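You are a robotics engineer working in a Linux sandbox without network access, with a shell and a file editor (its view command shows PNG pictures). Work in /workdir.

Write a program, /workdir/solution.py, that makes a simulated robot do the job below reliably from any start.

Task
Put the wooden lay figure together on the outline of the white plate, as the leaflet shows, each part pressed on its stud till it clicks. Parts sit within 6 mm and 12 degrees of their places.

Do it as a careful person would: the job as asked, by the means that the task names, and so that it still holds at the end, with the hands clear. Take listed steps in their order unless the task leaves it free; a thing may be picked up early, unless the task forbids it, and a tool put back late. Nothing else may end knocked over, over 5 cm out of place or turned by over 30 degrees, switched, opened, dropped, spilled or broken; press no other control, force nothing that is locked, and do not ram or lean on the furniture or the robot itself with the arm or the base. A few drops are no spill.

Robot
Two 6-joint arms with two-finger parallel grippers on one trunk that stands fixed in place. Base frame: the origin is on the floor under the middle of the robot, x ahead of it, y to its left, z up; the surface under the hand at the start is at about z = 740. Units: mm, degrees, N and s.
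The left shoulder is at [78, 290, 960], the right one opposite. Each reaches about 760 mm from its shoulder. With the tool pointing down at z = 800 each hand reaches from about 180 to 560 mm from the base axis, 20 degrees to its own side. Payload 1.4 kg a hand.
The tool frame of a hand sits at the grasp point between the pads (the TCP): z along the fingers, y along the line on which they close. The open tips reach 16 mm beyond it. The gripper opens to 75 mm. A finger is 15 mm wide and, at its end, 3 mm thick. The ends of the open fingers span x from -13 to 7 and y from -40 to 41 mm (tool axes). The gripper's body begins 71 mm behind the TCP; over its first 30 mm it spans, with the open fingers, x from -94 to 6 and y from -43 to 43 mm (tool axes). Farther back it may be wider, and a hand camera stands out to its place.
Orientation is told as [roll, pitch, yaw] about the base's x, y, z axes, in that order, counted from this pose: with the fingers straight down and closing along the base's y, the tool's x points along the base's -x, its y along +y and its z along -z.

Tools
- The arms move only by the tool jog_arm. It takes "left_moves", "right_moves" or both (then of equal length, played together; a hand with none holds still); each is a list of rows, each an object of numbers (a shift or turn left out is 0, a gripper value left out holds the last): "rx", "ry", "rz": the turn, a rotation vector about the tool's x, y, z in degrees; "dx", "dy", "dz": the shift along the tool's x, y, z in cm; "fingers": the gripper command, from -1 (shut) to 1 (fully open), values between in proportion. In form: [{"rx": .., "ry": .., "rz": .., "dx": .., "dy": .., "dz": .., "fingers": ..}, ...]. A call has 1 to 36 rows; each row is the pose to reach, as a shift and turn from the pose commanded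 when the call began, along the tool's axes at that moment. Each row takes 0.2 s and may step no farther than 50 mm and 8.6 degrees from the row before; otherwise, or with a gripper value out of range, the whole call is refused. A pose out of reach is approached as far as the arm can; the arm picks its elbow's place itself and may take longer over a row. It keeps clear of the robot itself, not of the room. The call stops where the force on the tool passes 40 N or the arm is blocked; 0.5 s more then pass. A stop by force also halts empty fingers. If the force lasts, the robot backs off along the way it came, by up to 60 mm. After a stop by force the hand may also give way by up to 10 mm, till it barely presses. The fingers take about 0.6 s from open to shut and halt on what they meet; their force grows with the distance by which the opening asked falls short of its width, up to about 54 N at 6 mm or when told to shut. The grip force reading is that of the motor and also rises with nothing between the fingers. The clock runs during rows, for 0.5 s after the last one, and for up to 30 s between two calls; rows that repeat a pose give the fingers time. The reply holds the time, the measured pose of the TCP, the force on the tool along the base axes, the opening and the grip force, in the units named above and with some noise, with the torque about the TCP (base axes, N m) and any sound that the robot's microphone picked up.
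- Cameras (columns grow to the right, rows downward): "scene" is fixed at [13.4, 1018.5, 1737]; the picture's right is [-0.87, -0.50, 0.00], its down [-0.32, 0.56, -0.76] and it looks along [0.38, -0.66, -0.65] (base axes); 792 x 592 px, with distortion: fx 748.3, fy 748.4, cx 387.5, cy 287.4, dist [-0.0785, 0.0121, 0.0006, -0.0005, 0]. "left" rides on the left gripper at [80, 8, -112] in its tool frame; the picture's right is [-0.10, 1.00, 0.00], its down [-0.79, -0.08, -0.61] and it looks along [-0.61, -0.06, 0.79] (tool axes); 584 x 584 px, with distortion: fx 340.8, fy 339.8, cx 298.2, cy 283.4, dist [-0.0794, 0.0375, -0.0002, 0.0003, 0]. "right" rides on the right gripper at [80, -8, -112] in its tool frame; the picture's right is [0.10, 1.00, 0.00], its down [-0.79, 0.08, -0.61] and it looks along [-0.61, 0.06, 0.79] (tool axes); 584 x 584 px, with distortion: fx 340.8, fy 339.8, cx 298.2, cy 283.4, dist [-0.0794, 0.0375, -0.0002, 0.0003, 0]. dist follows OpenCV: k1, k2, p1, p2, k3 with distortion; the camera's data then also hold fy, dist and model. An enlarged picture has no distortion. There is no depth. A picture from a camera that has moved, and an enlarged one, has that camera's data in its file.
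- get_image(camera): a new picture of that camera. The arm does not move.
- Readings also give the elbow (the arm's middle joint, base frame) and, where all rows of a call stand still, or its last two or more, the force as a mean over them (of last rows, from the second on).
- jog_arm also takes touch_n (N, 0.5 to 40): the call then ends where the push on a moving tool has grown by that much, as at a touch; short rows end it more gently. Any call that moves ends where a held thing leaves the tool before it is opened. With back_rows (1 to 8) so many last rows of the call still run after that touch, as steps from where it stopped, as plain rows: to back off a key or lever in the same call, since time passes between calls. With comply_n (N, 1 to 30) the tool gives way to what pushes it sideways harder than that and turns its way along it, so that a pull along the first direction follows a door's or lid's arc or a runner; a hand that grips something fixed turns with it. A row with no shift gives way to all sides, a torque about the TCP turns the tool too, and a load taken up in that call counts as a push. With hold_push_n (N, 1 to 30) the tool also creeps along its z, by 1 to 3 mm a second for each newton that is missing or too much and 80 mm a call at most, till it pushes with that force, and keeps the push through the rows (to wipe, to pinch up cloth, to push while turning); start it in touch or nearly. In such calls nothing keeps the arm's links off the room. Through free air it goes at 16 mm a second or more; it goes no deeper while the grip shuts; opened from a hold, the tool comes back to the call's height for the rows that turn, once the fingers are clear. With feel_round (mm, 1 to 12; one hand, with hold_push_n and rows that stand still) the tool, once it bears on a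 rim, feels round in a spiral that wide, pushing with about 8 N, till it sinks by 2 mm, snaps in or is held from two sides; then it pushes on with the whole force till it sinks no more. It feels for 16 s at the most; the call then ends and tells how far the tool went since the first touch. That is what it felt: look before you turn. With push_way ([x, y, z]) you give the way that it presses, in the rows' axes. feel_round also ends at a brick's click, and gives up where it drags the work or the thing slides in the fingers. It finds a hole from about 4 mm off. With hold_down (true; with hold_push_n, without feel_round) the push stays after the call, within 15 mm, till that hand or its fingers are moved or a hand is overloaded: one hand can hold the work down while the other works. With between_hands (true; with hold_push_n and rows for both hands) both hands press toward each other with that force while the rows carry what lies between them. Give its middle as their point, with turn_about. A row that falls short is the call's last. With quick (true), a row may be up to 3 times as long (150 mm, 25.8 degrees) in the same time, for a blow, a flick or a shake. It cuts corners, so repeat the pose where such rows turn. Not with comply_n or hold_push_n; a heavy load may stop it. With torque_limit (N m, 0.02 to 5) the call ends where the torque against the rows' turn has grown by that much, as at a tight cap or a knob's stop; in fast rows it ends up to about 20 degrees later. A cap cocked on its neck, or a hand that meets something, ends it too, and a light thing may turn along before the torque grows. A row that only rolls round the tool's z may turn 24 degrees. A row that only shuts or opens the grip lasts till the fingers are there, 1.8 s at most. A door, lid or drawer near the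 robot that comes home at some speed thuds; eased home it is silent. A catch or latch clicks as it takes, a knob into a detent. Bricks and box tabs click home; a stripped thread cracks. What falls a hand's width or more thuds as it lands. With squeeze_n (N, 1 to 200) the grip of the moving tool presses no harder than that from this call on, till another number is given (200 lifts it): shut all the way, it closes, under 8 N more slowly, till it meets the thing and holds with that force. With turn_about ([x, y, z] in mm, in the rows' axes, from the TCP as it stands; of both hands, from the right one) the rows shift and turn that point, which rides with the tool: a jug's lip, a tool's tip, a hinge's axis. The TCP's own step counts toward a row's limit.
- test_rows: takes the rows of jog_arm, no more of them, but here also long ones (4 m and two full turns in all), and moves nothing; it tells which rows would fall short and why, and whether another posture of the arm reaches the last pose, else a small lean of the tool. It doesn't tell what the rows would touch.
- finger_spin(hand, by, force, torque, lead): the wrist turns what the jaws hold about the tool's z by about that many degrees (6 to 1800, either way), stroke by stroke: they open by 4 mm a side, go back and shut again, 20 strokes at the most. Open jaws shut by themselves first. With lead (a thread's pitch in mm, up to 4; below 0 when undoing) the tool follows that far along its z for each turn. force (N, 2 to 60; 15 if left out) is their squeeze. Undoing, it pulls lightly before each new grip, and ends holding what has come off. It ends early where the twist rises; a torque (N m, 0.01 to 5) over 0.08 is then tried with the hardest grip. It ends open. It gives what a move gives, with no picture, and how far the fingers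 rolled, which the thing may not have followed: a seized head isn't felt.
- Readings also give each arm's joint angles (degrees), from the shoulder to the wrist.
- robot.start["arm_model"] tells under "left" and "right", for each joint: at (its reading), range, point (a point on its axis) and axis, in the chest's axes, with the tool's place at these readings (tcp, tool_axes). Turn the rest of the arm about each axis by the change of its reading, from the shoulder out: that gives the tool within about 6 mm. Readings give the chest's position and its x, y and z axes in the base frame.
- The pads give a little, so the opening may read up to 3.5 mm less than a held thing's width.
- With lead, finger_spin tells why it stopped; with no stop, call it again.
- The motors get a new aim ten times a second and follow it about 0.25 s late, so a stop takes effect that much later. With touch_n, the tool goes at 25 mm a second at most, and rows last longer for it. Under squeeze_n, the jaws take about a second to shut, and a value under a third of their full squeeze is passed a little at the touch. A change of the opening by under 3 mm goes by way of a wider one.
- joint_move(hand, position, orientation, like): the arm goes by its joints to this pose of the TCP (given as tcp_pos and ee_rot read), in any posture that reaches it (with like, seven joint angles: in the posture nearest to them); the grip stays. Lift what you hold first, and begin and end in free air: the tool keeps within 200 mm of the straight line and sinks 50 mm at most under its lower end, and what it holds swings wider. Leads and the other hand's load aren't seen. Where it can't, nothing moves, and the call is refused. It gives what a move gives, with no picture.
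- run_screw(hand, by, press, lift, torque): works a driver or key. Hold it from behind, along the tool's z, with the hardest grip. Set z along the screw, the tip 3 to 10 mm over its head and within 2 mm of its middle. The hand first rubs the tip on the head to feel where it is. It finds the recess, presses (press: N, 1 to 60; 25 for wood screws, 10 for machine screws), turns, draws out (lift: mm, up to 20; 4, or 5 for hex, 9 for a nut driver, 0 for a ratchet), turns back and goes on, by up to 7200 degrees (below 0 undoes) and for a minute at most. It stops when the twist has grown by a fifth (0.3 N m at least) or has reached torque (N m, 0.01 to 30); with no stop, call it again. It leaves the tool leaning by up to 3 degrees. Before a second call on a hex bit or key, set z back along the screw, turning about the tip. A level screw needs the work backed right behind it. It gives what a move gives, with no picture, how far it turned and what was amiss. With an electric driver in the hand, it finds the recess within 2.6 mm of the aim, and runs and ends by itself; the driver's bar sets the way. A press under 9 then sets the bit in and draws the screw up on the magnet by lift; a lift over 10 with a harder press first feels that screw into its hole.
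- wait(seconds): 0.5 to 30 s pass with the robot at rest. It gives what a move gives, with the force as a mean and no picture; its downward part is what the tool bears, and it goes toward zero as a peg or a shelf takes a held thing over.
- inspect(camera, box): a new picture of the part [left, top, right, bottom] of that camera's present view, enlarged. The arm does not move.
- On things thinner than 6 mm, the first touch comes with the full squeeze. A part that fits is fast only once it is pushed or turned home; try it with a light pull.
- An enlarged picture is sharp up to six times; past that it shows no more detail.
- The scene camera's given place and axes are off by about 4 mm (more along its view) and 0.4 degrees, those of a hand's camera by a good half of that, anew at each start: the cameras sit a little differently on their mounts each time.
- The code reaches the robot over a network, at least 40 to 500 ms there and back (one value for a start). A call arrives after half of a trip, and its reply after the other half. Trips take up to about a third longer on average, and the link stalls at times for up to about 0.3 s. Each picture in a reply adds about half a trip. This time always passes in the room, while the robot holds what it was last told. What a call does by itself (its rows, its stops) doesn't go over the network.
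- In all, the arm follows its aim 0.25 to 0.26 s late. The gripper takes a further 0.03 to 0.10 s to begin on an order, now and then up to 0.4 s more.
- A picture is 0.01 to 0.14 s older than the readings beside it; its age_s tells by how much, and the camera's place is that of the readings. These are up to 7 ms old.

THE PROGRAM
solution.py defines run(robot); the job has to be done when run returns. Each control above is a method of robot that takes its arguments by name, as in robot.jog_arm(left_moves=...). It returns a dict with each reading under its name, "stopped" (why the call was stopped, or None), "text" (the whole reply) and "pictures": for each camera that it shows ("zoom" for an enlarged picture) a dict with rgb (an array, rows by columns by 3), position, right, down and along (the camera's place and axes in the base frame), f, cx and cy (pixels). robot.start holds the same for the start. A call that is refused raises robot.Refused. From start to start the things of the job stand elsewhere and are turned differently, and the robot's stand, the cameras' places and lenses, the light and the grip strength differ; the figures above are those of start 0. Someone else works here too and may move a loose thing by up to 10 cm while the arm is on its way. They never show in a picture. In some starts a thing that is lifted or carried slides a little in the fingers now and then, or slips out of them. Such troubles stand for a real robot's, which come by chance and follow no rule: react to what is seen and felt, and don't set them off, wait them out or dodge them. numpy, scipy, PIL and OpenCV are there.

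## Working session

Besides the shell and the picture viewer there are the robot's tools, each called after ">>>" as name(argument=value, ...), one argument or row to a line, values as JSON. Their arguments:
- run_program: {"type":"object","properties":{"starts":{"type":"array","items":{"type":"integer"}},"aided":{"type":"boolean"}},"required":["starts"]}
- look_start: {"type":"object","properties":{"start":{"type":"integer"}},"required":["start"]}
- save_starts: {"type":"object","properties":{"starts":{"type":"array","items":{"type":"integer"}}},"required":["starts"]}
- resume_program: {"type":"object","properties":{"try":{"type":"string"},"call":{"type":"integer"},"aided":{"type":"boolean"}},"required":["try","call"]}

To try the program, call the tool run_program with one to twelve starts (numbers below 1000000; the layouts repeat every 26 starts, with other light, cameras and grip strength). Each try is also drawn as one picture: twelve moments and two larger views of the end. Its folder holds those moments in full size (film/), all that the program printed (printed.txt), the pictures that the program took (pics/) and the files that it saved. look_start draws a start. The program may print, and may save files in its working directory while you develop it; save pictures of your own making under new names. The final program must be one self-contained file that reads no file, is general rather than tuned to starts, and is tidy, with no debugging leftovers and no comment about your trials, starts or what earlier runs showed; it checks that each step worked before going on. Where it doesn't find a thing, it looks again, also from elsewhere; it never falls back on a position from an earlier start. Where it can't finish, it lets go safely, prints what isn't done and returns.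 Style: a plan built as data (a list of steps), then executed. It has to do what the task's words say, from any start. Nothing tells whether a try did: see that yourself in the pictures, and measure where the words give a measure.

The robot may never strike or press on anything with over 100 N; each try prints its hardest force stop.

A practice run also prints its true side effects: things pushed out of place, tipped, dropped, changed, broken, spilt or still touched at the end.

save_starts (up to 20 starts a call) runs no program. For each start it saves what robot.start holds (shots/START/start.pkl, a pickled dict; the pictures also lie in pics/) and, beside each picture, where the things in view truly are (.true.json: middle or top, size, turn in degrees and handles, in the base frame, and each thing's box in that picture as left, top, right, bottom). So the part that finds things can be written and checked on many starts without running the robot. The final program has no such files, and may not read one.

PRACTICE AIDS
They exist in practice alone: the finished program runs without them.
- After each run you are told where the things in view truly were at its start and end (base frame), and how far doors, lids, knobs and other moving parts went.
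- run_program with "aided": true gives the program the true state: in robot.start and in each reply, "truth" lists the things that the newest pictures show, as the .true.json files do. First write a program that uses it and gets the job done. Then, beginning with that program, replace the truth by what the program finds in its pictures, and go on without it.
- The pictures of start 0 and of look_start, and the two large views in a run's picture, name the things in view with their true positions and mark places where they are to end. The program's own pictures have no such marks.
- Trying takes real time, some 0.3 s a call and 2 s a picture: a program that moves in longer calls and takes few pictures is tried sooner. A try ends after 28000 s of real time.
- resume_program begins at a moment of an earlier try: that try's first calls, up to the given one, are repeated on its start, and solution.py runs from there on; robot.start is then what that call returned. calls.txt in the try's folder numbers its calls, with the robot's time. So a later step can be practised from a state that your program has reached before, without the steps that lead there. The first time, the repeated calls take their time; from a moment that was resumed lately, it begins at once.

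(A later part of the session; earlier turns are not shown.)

```bash
cd /workdir; ls; wc -l src/*.py dev/*.py; cat src/a_geometry.py src/b_kit.py
```

```text
dev
pics
runs
shots
solution.py
src
start0
tmp
   85 src/a_geometry.py
  249 src/b_kit.py
   63 src/c_arm.py
  176 src/d_vision.py
  134 src/e_motion.py
   34 src/f_plate.py
  133 dev/aid.py
   31 dev/ex.py
   42 dev/kin.py
   17 dev/load.py
  103 dev/shape0.py
 1067 total
"""Puts the wooden lay figure together on its plate.

Every part is found by fitting its solid model to the pictures.  The hand camera then tells where the held
part's eye lies against the stud, and the arm is corrected till the two agree before it presses.
Lengths are in mm and angles in degrees; poses are 4 x 4 matrices in the base frame unless said otherwise.
"""
from dataclasses import dataclass
from functools import lru_cache

import cv2
import numpy as np
from numpy.linalg import inv, norm
from scipy.optimize import linear_sum_assignment
from scipy.spatial import ConvexHull
from scipy.spatial.transform import Rotation

cv2.setNumThreads(1)

# ------------------------------------------------------------------------------------------------ geometry

X, Y, Z = np.eye(3)


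def unit(v):
    v = np.asarray(v, float)
    return v / np.maximum(norm(v, axis=-1, keepdims=True), 1e-12)


def turn(vector):
    """Rotation matrix of a rotation vector."""
    return Rotation.from_rotvec(vector, degrees=True).as_matrix()


def turn_of(R):
    return Rotation.from_matrix(R).as_rotvec(degrees=True)


def turn_between(a, b):
    axis = np.cross(a, b)
    return turn(unit(axis) * np.degrees(np.arctan2(norm(axis), np.dot(a, b))))


def pose(R=None, p=(0, 0, 0)):
    R, p = np.eye(3) if R is None else np.asarray(R), np.asarray(p, float)
    T = np.zeros(np.broadcast_shapes(R.shape[:-2], p.shape[:-1]) + (4, 4))
    T[..., :3, :3], T[..., :3, 3], T[..., 3, 3] = R, p, 1
    return T


def apply(T, points):
    points = np.asarray(points, float)
    if points.ndim == 1:
        return T[..., :3, :3] @ points + T[..., :3, 3]
    return points @ np.swapaxes(T[..., :3, :3], -1, -2) + T[..., None, :3, 3]


def shifted(T, by):
    return pose(p=by) @ T


def turned_about(point, R):
    return pose(R, point - R @ point)


def heading(T):
    return np.degrees(np.arctan2(T[..., 1, 0], T[..., 0, 0]))


def tilt(T):
    return np.degrees(np.arccos(np.clip(T[..., 2, 2], -1, 1)))


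def wrapped(angle):
    return (angle + 180) % 360 - 180


def blend(A, B, t):
    return pose(turn(t * turn_of(B[:3, :3] @ A[:3, :3].T)) @ A[:3, :3], A[:3, 3] + t * (B[:3, 3] - A[:3, 3]))


def gap(A, B):
    """Distance and angle between two poses."""
    return norm(A[:3, 3] - B[:3, 3]), norm(turn_of(A[:3, :3].T @ B[:3, :3]))


# ------------------------------------------------------------------------------------------------- the kit

LUG_RADIUS, LUG_TOP, EYE_BOTTOM, EYE_TOP, HOLE_RADIUS = 8.0, 7.5, 7.7, 15.5, 3.25
STUD_RADIUS, STUD_TOP, PLATE_STUD_TOP, BODY_START = 2.95, 15.0, 17.0, 9.5
PLATE_CORNERS = np.array([[-226, -95.6], [243.8, -95.6], [243.8, 99], [-226, 99]])
PELVIS_PLAN = np.array([[-20, 17], [-20, -17], [6, -27], [15, -24], [15, 24], [6, 27]])

# Bodies: half widths at nine even stations; height at the start, the highest point and the end; the share of
# the height up to which the sides stand upright.
BODIES = {
    "waist": ([11, 12, 12.7, 13, 13, 13, 12.7, 12, 11], (17.6, 19, 17.6), .48),
    "chest": ([14, 17.1, 20, 22.8, 25, 26.3, 26.9, 26.7, 26], (18, 22, 20), .5),
    "neck": ([7.4, 7.2, 7.05, 7, 7, 7, 7.05, 7.2, 7.4], (17, 17, 17), .47),
    "head": ([7, 10.5, 12.9, 14.3, 14.9, 14.7, 13.9, 11.4, 7.2], (18, 22, 18), .44),
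    "thigh": ([9.5, 11.1, 11.9, 11.8, 11.5, 10.8, 10, 9.1, 8], (18, 20, 16.8), .51),
    "shin": ([8.1, 9.4, 10, 9.8, 9.5, 8.8, 8, 7.2, 6.45], (16.7, 18, 15.6), .52),
    "foot": ([7, 7.85, 8.45, 8.8, 8.95, 8.7, 7.9, 6.4, 4.1], (15.2, 16, 14), .58),
    "upper arm": ([8, 8.8, 9.3, 9.45, 9.35, 9.1, 8.75, 8.15, 7.5], (16.7, 18, 16.2), .52),
    "forearm": ([7.05, 7.85, 8.35, 8.45, 8.15, 7.65, 7.2, 6.6, 6], (15.8, 17, 14.9), .59),
    "hand": ([6, 7, 7.75, 8, 8, 8, 7.75, 7, 6], (14, 16, 14), .59),
    "bag": ([12, 12.95, 13.9, 14.75, 15.6, 16.3, 16.9, 17.5, 18], (14.8, 16, 16), .65),
}

# The leaflet, step by step: the part, what it is pressed onto, where its eye and its far end lie on the outline
# (origin at the plate's stud, x towards the feet), and where its own studs stand.
LEAFLET = [
    ("wooden pelvis", None, (0, 0), (25, 0), [(-30, 0), (25, -18), (25, 18)]),
    ("wooden waist", "wooden pelvis", (-30, 0), (-66, 2), [(-66, 2)]),
    ("wooden chest", "wooden waist", (-66, 2), (-130, 3), [(-130, 3), (-112, -36), (-112, 41)]),
    ("wooden neck", "wooden chest", (-130, 3), (-160, 1), [(-160, 1)]),
    ("wooden head", "wooden neck", (-160, 1), (-207, -2), []),
    ("dark thigh", "wooden pelvis", (25, 18), (103, 44), [(103, 44)]),
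    ("pale thigh", "wooden pelvis", (25, -18), (106, -31), [(106, -31)]),
    ("dark shin", "dark thigh", (103, 44), (184, 34), [(184, 34)]),
    ("pale shin", "pale thigh", (106, -31), (188, -36), [(188, -36)]),
    ("dark foot", "dark shin", (184, 34), (222, 45), []),
    ("pale foot", "pale shin", (188, -36), (225, -50), []),
    ("dark upper arm", "wooden chest", (-112, 41), (-64, 80), [(-64, 80)]),
    ("pale upper arm", "wooden chest", (-112, -36), (-62, -72), [(-62, -72)]),
    ("dark forearm", "dark upper arm", (-64, 80), (-13, 62), [(-13, 62)]),
    ("pale forearm", "pale upper arm", (-62, -72), (-8, -68), [(-8, -68)]),
    ("dark hand", "dark forearm", (-13, 62), (23, 72), []),
    ("pale hand", "pale forearm", (-8, -68), (34, -68), [(34, -68)]),
    ("red bag", "pale hand", (34, -68), (73, -68), []),
]

RIM, CREASE, LINE = 0, 1, 2  # kinds of contour: against the background, within a thing, printed


def ring(centre, radius, z, n=28):
    a = np.arange(n) * 2 * np.pi / n
    return np.c_[centre[0] + radius * np.cos(a), centre[1] + radius * np.sin(a), np.full(n, z)]


def prism(plan, z0, z1):
    return np.array([[*p[:2], z] for p in plan for z in (z0, z1)], float)


def bar(a, b, z0, z1):
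    side = 5 * np.cross(Z, unit([*(b - a)[:2], 0]))[:2]
    return prism([a[:2] + side, a[:2] - side, b[:2] + side, b[:2] - side], z0, z1)


def stud(at, bottom, top):
    return np.vstack([ring(at, STUD_RADIUS, bottom, 12), ring(at, STUD_RADIUS, top - 2.5, 12), ring(at, 1.45, top, 12)])


def along(polygon, step):
    """Evenly spaced points and tangents round a closed polygon."""
    points, tangents = [], []
    for a, b in zip(polygon, np.roll(polygon, -1, 0)):
        n = max(1, round(norm(b - a) / step))
        points.append(a + np.outer((np.arange(n) + .5) / n, b - a))
        tangents.append(np.tile(unit(b - a), (n, 1)))
    return np.vstack(points), np.vstack(tangents)


class Solid:
    """A convex piece."""

    def __init__(self, points):
        self.hull = ConvexHull(points)
        self.points = self.hull.points[self.hull.vertices]
        self.planes = np.unique(self.hull.equations.round(3), axis=0)
        self.centre = (self.points.min(0) + self.points.max(0)) / 2
        self.radius = norm(self.points - self.centre, axis=1).max()

    def depth(self, points):
        """How far outside the points lie (below 0: inside)."""
        return (points @ self.planes[:, :3].T + self.planes[:, 3]).max(-1)

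    def crossed(self, points, eye, grow):
        """Which lines of sight meet the piece: in front of their point, and anywhere."""
        front, anywhere = np.zeros((2, len(points)), bool)
        rays = eye - points
        off = norm(np.cross(self.centre - points, rays), axis=1) / norm(rays, axis=1)
        k = np.flatnonzero(off < self.radius + grow + .1)
        if len(k):
            start = points[k] @ self.planes[:, :3].T + self.planes[:, 3]
            rate = rays[k] @ self.planes[:, :3].T + 1e-9
            t = (grow - start) / rate
            enter, leave = np.where(rate < 0, t, -9).max(1), np.where(rate > 0, t, 9).min(1)
            anywhere[k] = enter < leave
            front[k] = anywhere[k] & (leave > 0) & (enter < 1) | (start.max(1) < .1)
        return front, anywhere

    def edges(self, step):
        """Rows of point, tangent, the normals of the two faces and length along the piece's edges."""
        hull, rows = self.hull, []
        normals = hull.equations[:, :3]
        for face, (corners, neighbours) in enumerate(zip(hull.simplices, hull.neighbors)):
            for k, other in enumerate(neighbours):
                if other > face and normals[face] @ normals[other] < .99999:
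                    a, b = hull.points[corners[k - 1]], hull.points[corners[k - 2]]
                    length = norm(b - a)
                    n = max(1, round(length / step))
                    rest = [*((b - a) / length), *normals[face], *normals[other], length / n]
                    rows += [[*(a + (i + .5) / n * (b - a)), *rest] for i in range(n)]
        return np.array(rows)


@dataclass
class Contour:
    points: np.ndarray
    normals: np.ndarray  # across both the edge and the line of sight, outwards
    kinds: np.ndarray
    lengths: np.ndarray

    def __getitem__(self, k):
        return Contour(self.points[k], self.normals[k], self.kinds[k], self.lengths[k])

    def moved(self, T):
        return Contour(apply(T, self.points), self.normals @ T[:3, :3].T, self.kinds, self.lengths)

    @staticmethod
    def of(points, tangents, outwards, kinds, lengths, eye):
        normals = unit(np.cross(tangents, eye - points))
        normals *= np.where((normals * outwards).sum(1) < 0, -1, 1)[:, None]
        return Contour(points, normals, kinds, lengths)

    @staticmethod
    def joined(contours):
        return Contour(*(np.concatenate(field) for field in zip(*(vars(c).values() for c in contours))))


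class Shape:
    """Convex pieces, with the rims of a hole through them at the given heights."""

    def __init__(self, pieces, hole=()):
        self.solids = [Solid(p) for p in pieces]
        self.corners = np.vstack([s.points for s in self.solids])
        self.middle = (self.corners.min(0) + self.corners.max(0)) / 2
        self.radius = norm(self.corners - self.middle, axis=1).max()
        edges = [s.edges(1.0) for s in self.solids]
        owners = [np.full(len(e), i) for i, e in enumerate(edges)]
        for z, up in zip(hole, (-Z, Z)):
            points, tangents = along(ring((0, 0), HOLE_RADIUS, z, 20), 9)
            edges.append(np.c_[points, tangents, np.tile([*up, *up, 1.5], (len(points), 1))])
            owners.append(np.full(len(points), -1))
        self.edge, self.owner = np.vstack(edges), np.concatenate(owners)
        self.sharp = ((self.edge[:, 6:9] * self.edge[:, 9:12]).sum(1) < .6) | (self.owner < 0)

    def hides(self, points, eye, grow):
        hidden = np.zeros(len(points), bool)
        rays = eye - points
        k = np.flatnonzero(norm(np.cross(self.middle - points, rays), axis=1) < (self.radius + grow) * norm(rays, axis=1))
        if len(k):
            for solid in self.solids:
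                hidden[k] |= solid.crossed(points[k], eye, grow)[0]
        return hidden

    def contour(self, eye):
        rays = eye - self.edge[:, :3]
        first, second = (self.edge[:, 6:9] * rays).sum(1) > 0, (self.edge[:, 9:12] * rays).sum(1) > 0
        k = np.flatnonzero((first != second) | (self.sharp & first & second))
        edge, owner, rim = self.edge[k], self.owner[k], (first != second)[k]
        seen = np.ones(len(k), bool)
        for i, solid in enumerate(self.solids):
            others = np.flatnonzero((owner != i) & seen)
            lifted = edge[others, :3] + .2 * edge[others, 6:9] * (owner[others, None] < 0)
            front, anywhere = solid.crossed(lifted, eye, -.05)
            seen[others[front]] = False
            rim[others[anywhere]] = False
        edge = edge[seen]
        return Contour.of(edge[:, :3], edge[:, 3:6], edge[:, 6:9] + edge[:, 9:12], np.where(rim[seen], RIM, CREASE),
                          edge[:, 12], eye)


class Part(Shape):
    """A part in its own frame: the origin under its eye, x along it, z up."""

    def __init__(self, name, parent, eye, end, studs):
        self.name, self.parent = name, parent
        shade, self.kind = name.split(" ", 1)
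        self.colour = "pale" if shade == "wooden" else shade
        way = np.subtract(end, eye)
        self.length = norm(way)
        self.seat = pose(turn(Z * np.degrees(np.arctan2(way[1], way[0]))), [*eye, 0])
        self.studs = [apply(inv(self.seat), [*s, 0]) for s in studs]
        if self.kind == "pelvis":
            self.plan, hole, hub = PELVIS_PLAN, (0, 20), np.zeros(3)
            top = self.plan.mean(0) + .8 * (self.plan - self.plan.mean(0))
            pieces = [np.vstack([prism(self.plan, 0, 15.2), prism(top, 20, 20)])]
        else:
            widths, heights, upright = BODIES[self.kind]
            xs = np.linspace(BODY_START, self.length - (BODY_START if studs else 0), 9)
            self.plan = np.vstack([np.c_[xs, np.negative(widths)], np.c_[xs, widths][::-1]])
            hole, hub = (EYE_BOTTOM, EYE_TOP), X * xs[4]
            pieces = [self.body(xs, np.array(widths), heights, upright),
                      prism(ring((0, 0), LUG_RADIUS, 0), EYE_BOTTOM, EYE_TOP), bar(4 * X, 11.5 * X, EYE_BOTTOM, EYE_TOP)]
        for at in self.studs:
            pieces += [prism(ring(at, LUG_RADIUS, 0), 0, LUG_TOP), stud(at, LUG_TOP, STUD_TOP),
                       bar(at, at + 14 * unit(hub - at), 0, LUG_TOP)]
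        super().__init__(pieces, hole)

    @staticmethod
    def body(xs, widths, heights, upright):
        peak = widths.argmax()
        ends = np.where(np.arange(9) < peak, 0, -1)
        swell = (widths - widths[ends]) / np.maximum(widths[peak] - widths[ends], 1e-6)
        low = np.array(heights)[ends]
        arc, sections = np.linspace(0, np.pi, 11), []
        for x, w, h in zip(xs, widths, low + swell.clip(0, 1) * (heights[1] - low)):
            dome = h * (upright + (1 - upright) * np.sin(arc))
            sections += [np.c_[np.full(11, x), w * np.cos(arc), dome], [[x, w, 0], [x, -w, 0]]]
        return np.vstack(sections)


class Plate(Shape):
    """The white plate: its printed outline, its edges and its stud."""

    def __init__(self, parts):
        super().__init__([stud((0, 0), 0, PLATE_STUD_TOP)])
        self.figures = [apply(p.seat, np.c_[p.plan, np.zeros(len(p.plan))]) for p in parts]
        self.figures += [ring(p.seat[:2, 3], 7.92, 0, 36) for p in parts]
        lines = [along(f, 1.5) for f in self.figures]
        border = along(np.c_[PLATE_CORNERS, np.zeros(4)], 3)
        self.points, self.tangents = (np.vstack(x) for x in zip(*lines, border))
        self.kinds = np.where(np.arange(len(self.points)) < len(self.points) - len(border[0]), LINE, CREASE)

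    def contour(self, eye):
        return Contour.of(self.points, self.tangents, np.cross(self.tangents, Z), self.kinds,
                          np.full(len(self.points), 1.5), eye)


PARTS = {row[0]: Part(*row) for row in LEAFLET}
PLATE = Plate(PARTS.values())
```

```bash
cd /workdir; cat src/c_arm.py src/d_vision.py
```

```text
# ------------------------------------------------------------------------------------- the arms and grippers

SIDE = {"left": 1, "right": -1}
DOWN = np.diag([-1., 1, -1])  # the tool's axes at roll, pitch and yaw 0
UPPER_ARM, FOREARM, ELBOW_OFFSET, WRIST_LINK, HAND_LENGTH, HAND_OFFSET = 264.04, 252.21, 13.76, 74.05, 166.28, 44.0
JOINT_RANGE = np.array([[-148, 173], [-88, 118], [2, 175], [-88, 88], [2, 178], [-118, 118]])
FULL_OPENING, FINGER_TIP = 75.0, 16.0


def joints_for(hand, T):
    """Joint angles and the stretch from shoulder to wrist for tool poses."""
    s, x, z = SIDE[hand], T[..., :3, 0], T[..., :3, 2]
    wrist = T[..., :3, 3] - HAND_LENGTH * z - HAND_OFFSET * x - [60, 300 * s, 960]
    bearing = np.arctan2(wrist[..., 1], wrist[..., 0])
    out = np.stack([np.cos(bearing), np.sin(bearing), 0 * bearing], -1)
    pitch = np.arctan2((z * out).sum(-1), z[..., 2]) % (2 * np.pi)
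    r = np.hypot(wrist[..., 0], wrist[..., 1]) - 20 - WRIST_LINK * np.sin(pitch)
    h = wrist[..., 2] - WRIST_LINK * np.cos(pitch)
    stretch = np.hypot(r, h)
    bend = np.arccos(np.clip((stretch ** 2 - UPPER_ARM ** 2 - FOREARM ** 2) / (2 * UPPER_ARM * FOREARM), -1, 1))
    lift = np.arctan2(r, h) - np.arctan2(FOREARM * np.sin(bend), UPPER_ARM + FOREARM * np.cos(bend))
    swing = np.arcsin(np.clip((z * np.cross(Z, out)).sum(-1), -1, 1))
    x0 = np.cos(pitch)[..., None] * out - np.sin(pitch)[..., None] * Z
    roll = np.arctan2((x * np.cross(z, x0)).sum(-1), (x * x0).sum(-1))
    q = np.degrees(np.stack([-s * bearing, lift, bend, pitch - lift - bend, s * swing, -s * roll], -1))
    return q + [0, 0, ELBOW_OFFSET, -ELBOW_OFFSET, 90, 0], stretch


def tool_for(hand, q):
    s = SIDE[hand]
    R = turn(-s * q[0] * Z)
    p = np.array([60, 300 * s, 960]) + 20 * R[:, 0]
    for angle, length in ((q[1], UPPER_ARM), (q[2] - ELBOW_OFFSET, FOREARM), (q[3] + ELBOW_OFFSET, WRIST_LINK)):
        R = R @ turn(angle * Y)
        p = p + length * R[:, 2]
    R = R @ turn(-s * (q[4] - 90) * X) @ turn(-s * q[5] * Z)
    return pose(R, p + HAND_LENGTH * R[:, 2] + HAND_OFFSET * R[:, 0])


def reachable(hand, T, margin=6.0, stretch_limit=509.0):
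    q, stretch = joints_for(hand, T)
    return (stretch < stretch_limit) & ((q > JOINT_RANGE[:, 0] + margin) & (q < JOINT_RANGE[:, 1] - margin)).all(-1)


def read_tool(reading, hand):
    R = Rotation.from_euler("xyz", reading[hand + "_ee_rot"], degrees=True).as_matrix() @ DOWN
    return pose(R, reading[hand + "_tcp_pos"])


# A finger in sections: z, x from and to, and the inner and outer face counted from the pad.
FINGER = np.array([[16, -4, 6.5, 0, 2.8], [-12, -31, 6.5, .3, 7.5], [-36, -56, 6.5, .8, 16.5], [-54, -94, 6.5, 1, 23.5],
                   [-72, -96, 6.5, 1, 25]])


@lru_cache(maxsize=None)
def gripper_shape(opening):
    pieces = [prism([(-96, -46), (-96, 46), (8, -46), (8, 46)], -101, -66)]
    for side in (-1, 1):
        corners = [[[x, side * (opening / 2 + y), z] for x in (x0, x1) for y in (y0, y1)] for z, x0, x1, y0, y1 in FINGER]
        pieces += [np.vstack(corners[:2]), np.vstack(corners[1:])]
    return Shape(pieces)


# -------------------------------------------------------------------------------------- fitting to pictures


def camera_pose(picture):
    R = np.array([picture["right"], picture["down"], picture["along"]], float).T
    return pose(Rotation.from_matrix(R).as_matrix(), picture["position"])


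@dataclass
class Fit:
    T: np.ndarray
    share: float  # of the contour in sight that lies on an edge of the picture
    seen: float  # length of that contour
    spread: np.ndarray  # covariance of the turn and the shift


class View:
    """An enlarged (so undistorted) picture and the best known pose of its camera."""

    def __init__(self, picture, T=None):
        self.f, self.centre = picture["f"], np.array([picture["cx"], picture["cy"]])
        self.rgb = np.ascontiguousarray(picture["rgb"])
        self.size = np.array(self.rgb.shape[1::-1])
        self.T = camera_pose(picture) if T is None else T
        self.blind = []  # shapes and poses, in the camera's frame, that block the view
        self.tone = np.log(self.rgb.astype(np.float32) + 12)
        self.smoothed = {}

    def image(self, blur):
        if blur not in self.smoothed:
            self.smoothed[blur] = cv2.GaussianBlur(np.sqrt(self.rgb.astype(np.float32) + 4), (0, 0), blur)
        return self.smoothed[blur]

    def pixels(self, local):
        return local[..., :2] / np.maximum(local[..., 2:], 1) * self.f + self.centre

    def project(self, points):
        return self.pixels(apply(inv(self.T), points))

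    def inside(self, pixels, border=3):
        return ((pixels > border) & (pixels < self.size - 1 - border)).all(-1)

    def on_level(self, pixels, z):
        rays = np.concatenate([(pixels - self.centre) / self.f, np.ones_like(pixels[..., :1])], -1) @ self.T[:3, :3].T
        return self.T[:3, 3] + rays * (z - self.T[2, 3]) / np.minimum(rays[..., 2:], -1e-3)

    def outline(self, group, T, others=()):
        """What the camera sees of a group of placed shapes at the pose T, in the group's frame."""
        to_camera = inv(self.T) @ T
        eye = inv(to_camera)[:3, 3]
        blockers = [(s, inv(to_camera) @ at, 1.2) for s, at in self.blind] + [(s, inv(T) @ at, .6) for s, at in others]
        found = []
        for shape, at in group:
            middle = apply(to_camera @ at, shape.middle)
            if shape is not PLATE and not self.inside(self.pixels(middle), -self.f * shape.radius / max(middle[2], 1)):
                continue
            contour = shape.contour(apply(inv(at), eye)).moved(at)
            local = apply(to_camera, contour.points)
            contour = contour[self.inside(self.pixels(local)) & (local[:, 2] > 30) & (local[:, 2] < 4000)]
            for other, where, grow in blockers + [(s, w, .6) for s, w in group if s is not shape]:
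                back = inv(where)
                contour = contour[~other.hides(apply(back, contour.points), apply(back, eye), grow)]
            found.append(contour)
        return Contour.joined(found) if found else Contour(np.zeros((0, 3)), np.zeros((0, 3)), np.zeros(0), np.zeros(0))

    def profiles(self, contour, T, reach):
        """Edge strength across each contour point, out to reach pixels to both sides."""
        to_camera = inv(self.T) @ T
        local = apply(to_camera, contour.points)
        normals = unit((contour.normals @ to_camera[:3, :3].T)[:, :2])
        step = .5 if reach <= 4 else 1. if reach <= 12 else 2.
        offsets = np.arange(-reach - 3 * step, reach + 3.1 * step, step)
        places = self.pixels(local)[:, None] + offsets[:, None] * normals[:, None]
        values = cv2.remap(self.image(max(.8, .8 * step)), places.astype(np.float32), None, cv2.INTER_LINEAR,
                           borderMode=cv2.BORDER_REPLICATE)
        slope = values[:, 4:-2] - values[:, 2:-4]
        strength = np.sqrt((slope ** 2).sum(2))
        kinds = contour.kinds[:, None]
        if reach > 4:
            warmer_inside = slope[..., 2] - slope[..., 0]
            strength = np.where(kinds == RIM, (2 * warmer_inside).clip(0) + .4 * strength, strength)
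        grey = values.sum(2)
        line = (grey[:, :-6] + grey[:, 6:] - 2 * grey[:, 3:-3]).clip(0) * .3
        strength = np.where(kinds == LINE, line if reach <= 12 else slope.sum(2).clip(0) * .6, strength)
        return local, normals, offsets[3:-3], strength

    def edges(self, contour, T, reach):
        """For each contour point: the way to the likeliest edge in pixels, and whether there is one."""
        local, normals, offsets, strength = self.profiles(contour, T, reach)
        peaks = np.zeros_like(strength)
        peaks[:, 1:-1] = strength[:, 1:-1] * (strength[:, 1:-1] >= np.maximum(strength[:, :-2], strength[:, 2:]))
        k = (np.sqrt(peaks) * np.exp(-.5 * (offsets / reach) ** 2)).argmax(1).clip(1, len(offsets) - 2)
        rows = np.arange(len(k))
        a, b, c = strength[rows, k - 1], strength[rows, k], strength[rows, k + 1]
        way = offsets[k] + (offsets[1] - offsets[0]) * np.clip(.5 * (a - c) / np.minimum(a - 2 * b + c, -1e-6), -.5, .5)
        return local, normals, way, peaks[rows, k] > .1

    def fit(self, group, T, sigma, reaches=(10, 6, 4, 3, 2), pivot=None, others=(), prior=None):
        """Refines the pose of a group.  sigma: how far it may turn and shift from the prior about the pivot."""
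        prior = T if prior is None else prior
        pivot = group[0][0].middle if pivot is None else pivot
        stiffness = np.diag(1 / np.square(np.broadcast_to(sigma, 6).astype(float)))
        contour = drawn = None
        for reach in reaches:
            if contour is None or gap(drawn, T)[0] > 1.5 or gap(drawn, T)[1] > 2:
                contour, drawn = self.outline(group, T, others), T
            used = contour if reach <= 4 else contour[(contour.kinds != CREASE) | (group[0][0] is PLATE)]
            if len(used.points) < 12:
                return Fit(T, 0, 0, inv(stiffness))
            local, normals, way, found = self.edges(used, T, reach)
            push = np.c_[normals, -(normals * local[:, :2]).sum(1) / local[:, 2]] * (self.f / local[:, 2:])
            push = push @ self.T[:3, :3].T
            centre = apply(T, pivot)
            J = np.c_[np.radians(np.cross(apply(T, used.points) - centre, push)), push]
            strayed = np.r_[turn_of(T[:3, :3] @ prior[:3, :3].T), centre - apply(prior, pivot)]
            trust = found * used.lengths * np.where(used.kinds == CREASE, .6, 1) / max(1, reach / 3) ** 2
            change = np.zeros(6)
            for softness in (.6, .4, .25, .25, .25):
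                weights = trust / (1 + ((way - J @ change) / (softness * reach)) ** 2)
                information = J.T @ (J * weights[:, None]) + stiffness
                change = np.linalg.solve(information, J.T @ (weights * way) - stiffness @ strayed)
            T = shifted(turned_about(centre, turn(change[:3])), change[3:]) @ T
        good = found & (np.abs(way - J @ change) < .8)
        return Fit(T, used.lengths[good].sum() / used.lengths.sum(), used.lengths.sum(), inv(information))

    def slides(self, group, T, reach, others=(), count=3):
        """Poses that shift and roll the group's image, by up to reach pixels, onto the picture's edges."""
        contour = self.outline(group, T, others)
        contour = contour[(contour.kinds != CREASE) | (group[0][0] is PLATE)]
        contour = contour[::len(contour.points) // 400 + 1]
        if len(contour.points) < 12:
            return [T]
        cell = max(2, round(reach / 16))
        small = cv2.resize(self.image(.6 * cell), None, fx=1 / cell, fy=1 / cell, interpolation=cv2.INTER_AREA)
        n = int(reach / cell) + 1
        slopes = np.stack([cv2.Sobel(small, cv2.CV_32F, *d, scale=.25) for d in ((1, 0), (0, 1))], -1)
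        cues = np.stack([2 * (slopes[:, :, 2] - slopes[:, :, 0]), slopes.sum(2)])
        cues = np.pad(cues / (norm(cues, axis=-1, keepdims=True) + .5), ((0, 0), (n, n), (n, n), (0, 0)))
        windows = np.lib.stride_tricks.sliding_window_view(cues, (2 * n + 1, 2 * n + 1), (1, 2))
        to_camera = inv(self.T) @ T
        middle = apply(to_camera, contour.points).mean(0)
        tries = []
        for roll in (0, -3, 3) if reach > 25 else (0,):
            for scale in (1, .95, 1.05) if reach > 25 else (1,):
                moved = shifted(pose(turn(roll * unit(middle))), (scale - 1) * middle) @ to_camera
                pixels = self.pixels(apply(moved, contour.points))
                k = self.inside(pixels, cell)
                normals = unit((contour.normals[k] @ moved[:3, :3].T)[:, :2]).astype(np.float32)
                column, row = (pixels[k] / cell).astype(int).T
                agree = np.einsum("nkij,nk->nij", windows[(contour.kinds[k] != RIM) * 1, row, column], normals)
                either = contour.kinds[k] == CREASE
                agree[either] = np.abs(agree[either])
                score = (agree.clip(0) ** 2).sum(0)
                for _ in range(count):
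                    i, j = np.unravel_index(score.argmax(), score.shape)
                    tries.append((score[i, j], np.array([j - n, i - n]) * cell, moved))
                    score[max(i - 3, 0):i + 4, max(j - 3, 0):j + 4] = 0
        best = []
        for _, shift, moved in sorted(tries, key=lambda t: -t[0]):
            if all(norm(shift - other) > 3 * cell for other, _ in best):
                aim = np.r_[middle[:2] / middle[2] + shift / self.f, 1]
                best.append((shift, self.T @ pose(turn_between(unit(middle), unit(aim))) @ moved))
        return [T for _, T in best[:count]]

    def search(self, group, T, sigma, reach, enough=.7, **options):
        """Fits a group that may lie up to reach pixels from where it is expected."""
        best = None
        for start in self.slides(group, T, reach, options.get("others", ())):
            fit = self.fit(group, start, sigma, (16, 12, 8, 6, 4, 3, 2), prior=T, **options)
            if best is None or fit.share > best.share:
                best = fit
            if best.share > enough:
                break
        return best
```

```bash
cd /workdir; cat src/e_motion.py src/f_plate.py dev/load.py
```

```text
# ------------------------------------------------------------------------------------------ moving the arms

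WORK_POINT = np.array([480., 0, 800])


def joint_axes(hand, q):
    """A point on each joint's axis, and the axis."""
    s = SIDE[hand]
    R = turn(-s * q[0] * Z)
    points, axes = [np.array([60., 300 * s, 960])], [-s * Z]
    p = points[0] + 20 * R[:, 0]
    for angle, length in ((q[1], UPPER_ARM), (q[2] - ELBOW_OFFSET, FOREARM), (q[3] + ELBOW_OFFSET, WRIST_LINK)):
        points.append(p), axes.append(R[:, 1])
        R = R @ turn(angle * Y)
        p = p + length * R[:, 2]
    return np.array(points + [p, p]), np.array(axes + [-s * R[:, 0], -s * R @ turn(-s * (q[4] - 90) * X)[:, 2]])


def twists(points, axes, at):
    """Turn and shift of the point at, for one degree about each axis."""
    return np.c_[axes, np.radians(np.cross(axes, at - points))].T


def twisted(T, twist):
    return pose(turn(twist[:3]) @ T[:3, :3], T[:3, 3] + twist[3:])


def twist_between(A, B):
    return np.r_[turn_of(B[:3, :3] @ A[:3, :3].T), B[:3, 3] - A[:3, 3]]


class Fault:
    """A Kalman filter for how the true tool differs from the read one.

    Its state: joint offsets, sag under weight, the base's and the tool's mounting, and the play in the joints.
    """

    SPREAD = np.array([1.2, 1, 1.2, 3, 1.2, 1.5] + [.2] * 6 + [1, 1, 1, 8, 8, 6] + [.3, .3, .3, 1.5, 1.5, 1.5] + [.1] * 6)

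    def __init__(self, hand):
        self.hand = hand
        self.state, self.spread = np.zeros(30), np.diag(self.SPREAD ** 2)
        self.state[9:11] = .55
        usual = pose(DOWN, WORK_POINT + [0, 150 * SIDE[hand], 0])
        self.usual = twists(*joint_axes(hand, joints_for(hand, usual)[0]), usual[:3, 3])
        self.usual[:3] = 0
        self.joints = np.zeros(6)

    def effects(self, read):
        points, axes = joint_axes(self.hand, joints_for(self.hand, read)[0])
        tcp = read[:3, 3]
        joints = twists(points, axes, tcp)
        load = (np.cross(tcp - 110 * read[:3, 2] - points, -Z) * axes).sum(1) / 100
        base = np.c_[twists(WORK_POINT, np.eye(3), tcp), np.eye(6)[:, 3:]]
        return np.c_[joints - self.usual, joints * load, base, np.kron(np.eye(2), read[:3, :3]), joints]

    def true(self, read):
        return twisted(read, self.effects(read) @ self.state)

    def read(self, true):
        read = true
        for _ in range(3):
            read = twisted(true, -self.effects(read) @ self.state)
        return read

    def doubt(self, read):
        H = self.effects(read)
        return H @ self.spread @ H.T

    def moved(self, read):
        joints = joints_for(self.hand, read)[0]
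        kept = np.r_[np.ones(24), np.exp(-np.abs(joints - self.joints) / 1.5)]
        self.state, self.joints = self.state * kept, joints
        self.spread = self.spread * np.outer(kept, kept) + np.diag(self.SPREAD ** 2 * (1 - kept ** 2))

    def learn(self, read, true, noise, rows=np.eye(6)):
        """Takes in a sighting of the tool; rows picks what the sighting tells."""
        H = rows @ self.effects(read)
        gain = self.spread @ H.T @ inv(H @ self.spread @ H.T + rows @ noise @ rows.T)
        self.state = self.state + gain @ rows @ twist_between(self.true(read), true)
        self.spread = self.spread - gain @ H @ self.spread


class Arm:
    """One arm, moved in true poses as far as its fault is known."""

    def __init__(self, robot, hand):
        self.robot, self.hand, self.fault = robot, hand, Fault(hand)
        self.take(robot.start)
        self.mount = inv(self.read) @ camera_pose(robot.start["pictures"][hand])

    def take(self, reply):
        self.reply, self.read, self.width = reply, read_tool(reply, self.hand), reply[self.hand + "_width"]
        self.fault.moved(self.read)
        return reply

    @property
    def tool(self):
        return self.fault.true(self.read)

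    def jog(self, path, opening=None, **options):
        """Runs through read poses that lie one row apart."""
        for first in range(0, len(path), 36):
            rows, back = [], inv(self.read if first == 0 else path[first - 1])
            for T in path[first:first + 36]:
                step = back @ T
                row = dict(zip(("rx", "ry", "rz", "dx", "dy", "dz"), [*turn_of(step[:3, :3]), *step[:3, 3] / 10]))
                if opening is not None:
                    row["fingers"] = np.clip(opening / FULL_OPENING * 2 - 1, -1, 1)
                rows.append({key: round(float(value), 4) for key, value in row.items()})
            if self.take(self.robot.jog_arm(**{self.hand + "_moves": rows}, **options))["stopped"]:
                break
        return self.reply

    def line(self, *targets, pace=35., **options):
        """Moves straight through the targets, at most pace mm to a row."""
        path = [self.read]
        for target in targets:
            start, end = path[-1], self.fault.read(target)
            distance, angle = gap(start, end)
            n = int(max(distance / pace, angle / 7)) + 1
            path += [blend(start, end, (i + 1) / n) for i in range(n)]
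        return self.jog(path[1:], **options)

    def grip(self, opening, **options):
        return self.jog([self.read] * 2, opening, **options)

    def look(self, box):
        self.seen = self.robot.inspect(camera=self.hand, box=[int(b) for b in box])
        picture = self.seen["pictures"]["zoom"]
        self.read = camera_pose(picture) @ inv(self.mount)
        view = View(picture, self.tool @ self.mount)
        view.blind = [(gripper_shape(round(self.width)), inv(self.mount))]
        return view
# ------------------------------------------------------------------------------------------ finding the plate

TABLE_TOP, BOARD_TOP, PLATE_TOP = 740.0, 749.0, 758.0


def level_pose(x, y, z, angle):
    return pose(turn(Z * angle), [x, y, z])


def plate_guesses(view, count=3):
    """Likely poses of the plate: its printed figure is matched to the picture as seen from above."""
    cell, origin = 4., np.array([150., -550])
    grid = np.stack(np.meshgrid(np.arange(200), np.arange(275)), -1) * cell + origin
    pixels = view.project(np.concatenate([grid, np.full((275, 200, 1), PLATE_TOP)], -1))
    grey = cv2.remap(view.image(1.).min(2), pixels.astype(np.float32), None, cv2.INTER_LINEAR)
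    white = np.percentile(grey[view.inside(pixels)], 98)
    above = np.clip((grey / white - .6) / .35, 0, 1).astype(np.float32)

    def bands(picture):
        return cv2.GaussianBlur(picture, (0, 0), 1) - .85 * cv2.GaussianBlur(picture, (0, 0), 4)

    above, guesses = cv2.copyMakeBorder(bands(above), *[70] * 4, cv2.BORDER_CONSTANT), []
    for angle in range(-180, 180, 3):
        drawing = np.zeros((141, 141), np.float32)
        for figure, shade in [(np.c_[PLATE_CORNERS, np.zeros(4)], 1.)] + [(f, .6) for f in PLATE.figures]:
            corners = (figure @ turn(Z * angle).T)[:, :2] / cell + 70
            cv2.fillPoly(drawing, [(corners * 16).astype(np.int32)], shade, shift=4)
        _, score, _, at = cv2.minMaxLoc(cv2.matchTemplate(above, bands(drawing), cv2.TM_CCORR))
        guesses.append((score, level_pose(*(origin + cell * np.array(at)), PLATE_TOP, angle)))
    best = []
    for _, T in sorted(guesses, key=lambda g: -g[0]):
        if all(gap(T, other)[0] > 20 or gap(T, other)[1] > 8 for other in best):
            best.append(T)
    return best[:count]
import glob,os
os.environ.setdefault('OMP_NUM_THREADS','1'); os.environ.setdefault('OPENBLAS_NUM_THREADS','1')
for _f in sorted(glob.glob('/workdir/src/*.py')): exec(compile(open(_f).read(),_f,'exec'))
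import pickle,time
def overlay(view,items,scale=1.0,crop=None):
    im=cv2.resize(view.rgb[:,:,::-1],None,fx=scale,fy=scale,interpolation=cv2.INTER_CUBIC if scale>1 else cv2.INTER_AREA)
    for group,T,*o in items:
        c=view.outline(group,T,o[0] if o else ())
        for u,k in zip((view.project(apply(T,c.points))+.5)*scale-.5,c.kinds):
            cv2.circle(im,(int(u[0]*16),int(u[1]*16)),10,[(0,255,0),(255,0,0),(0,0,255)][int(k)],-1,cv2.LINE_AA,4)
    return im
def montage(ims,cols,path,size=None):
    size=size or ims[0].shape[1::-1]
    ims=[cv2.resize(i,size,interpolation=cv2.INTER_AREA) for i in ims]
    while len(ims)%cols: ims.append(np.zeros_like(ims[0]))
    cv2.imwrite(path,np.vstack([np.hstack(ims[i:i+cols]) for i in range(0,len(ims),cols)]))
I4=np.eye(4)
```

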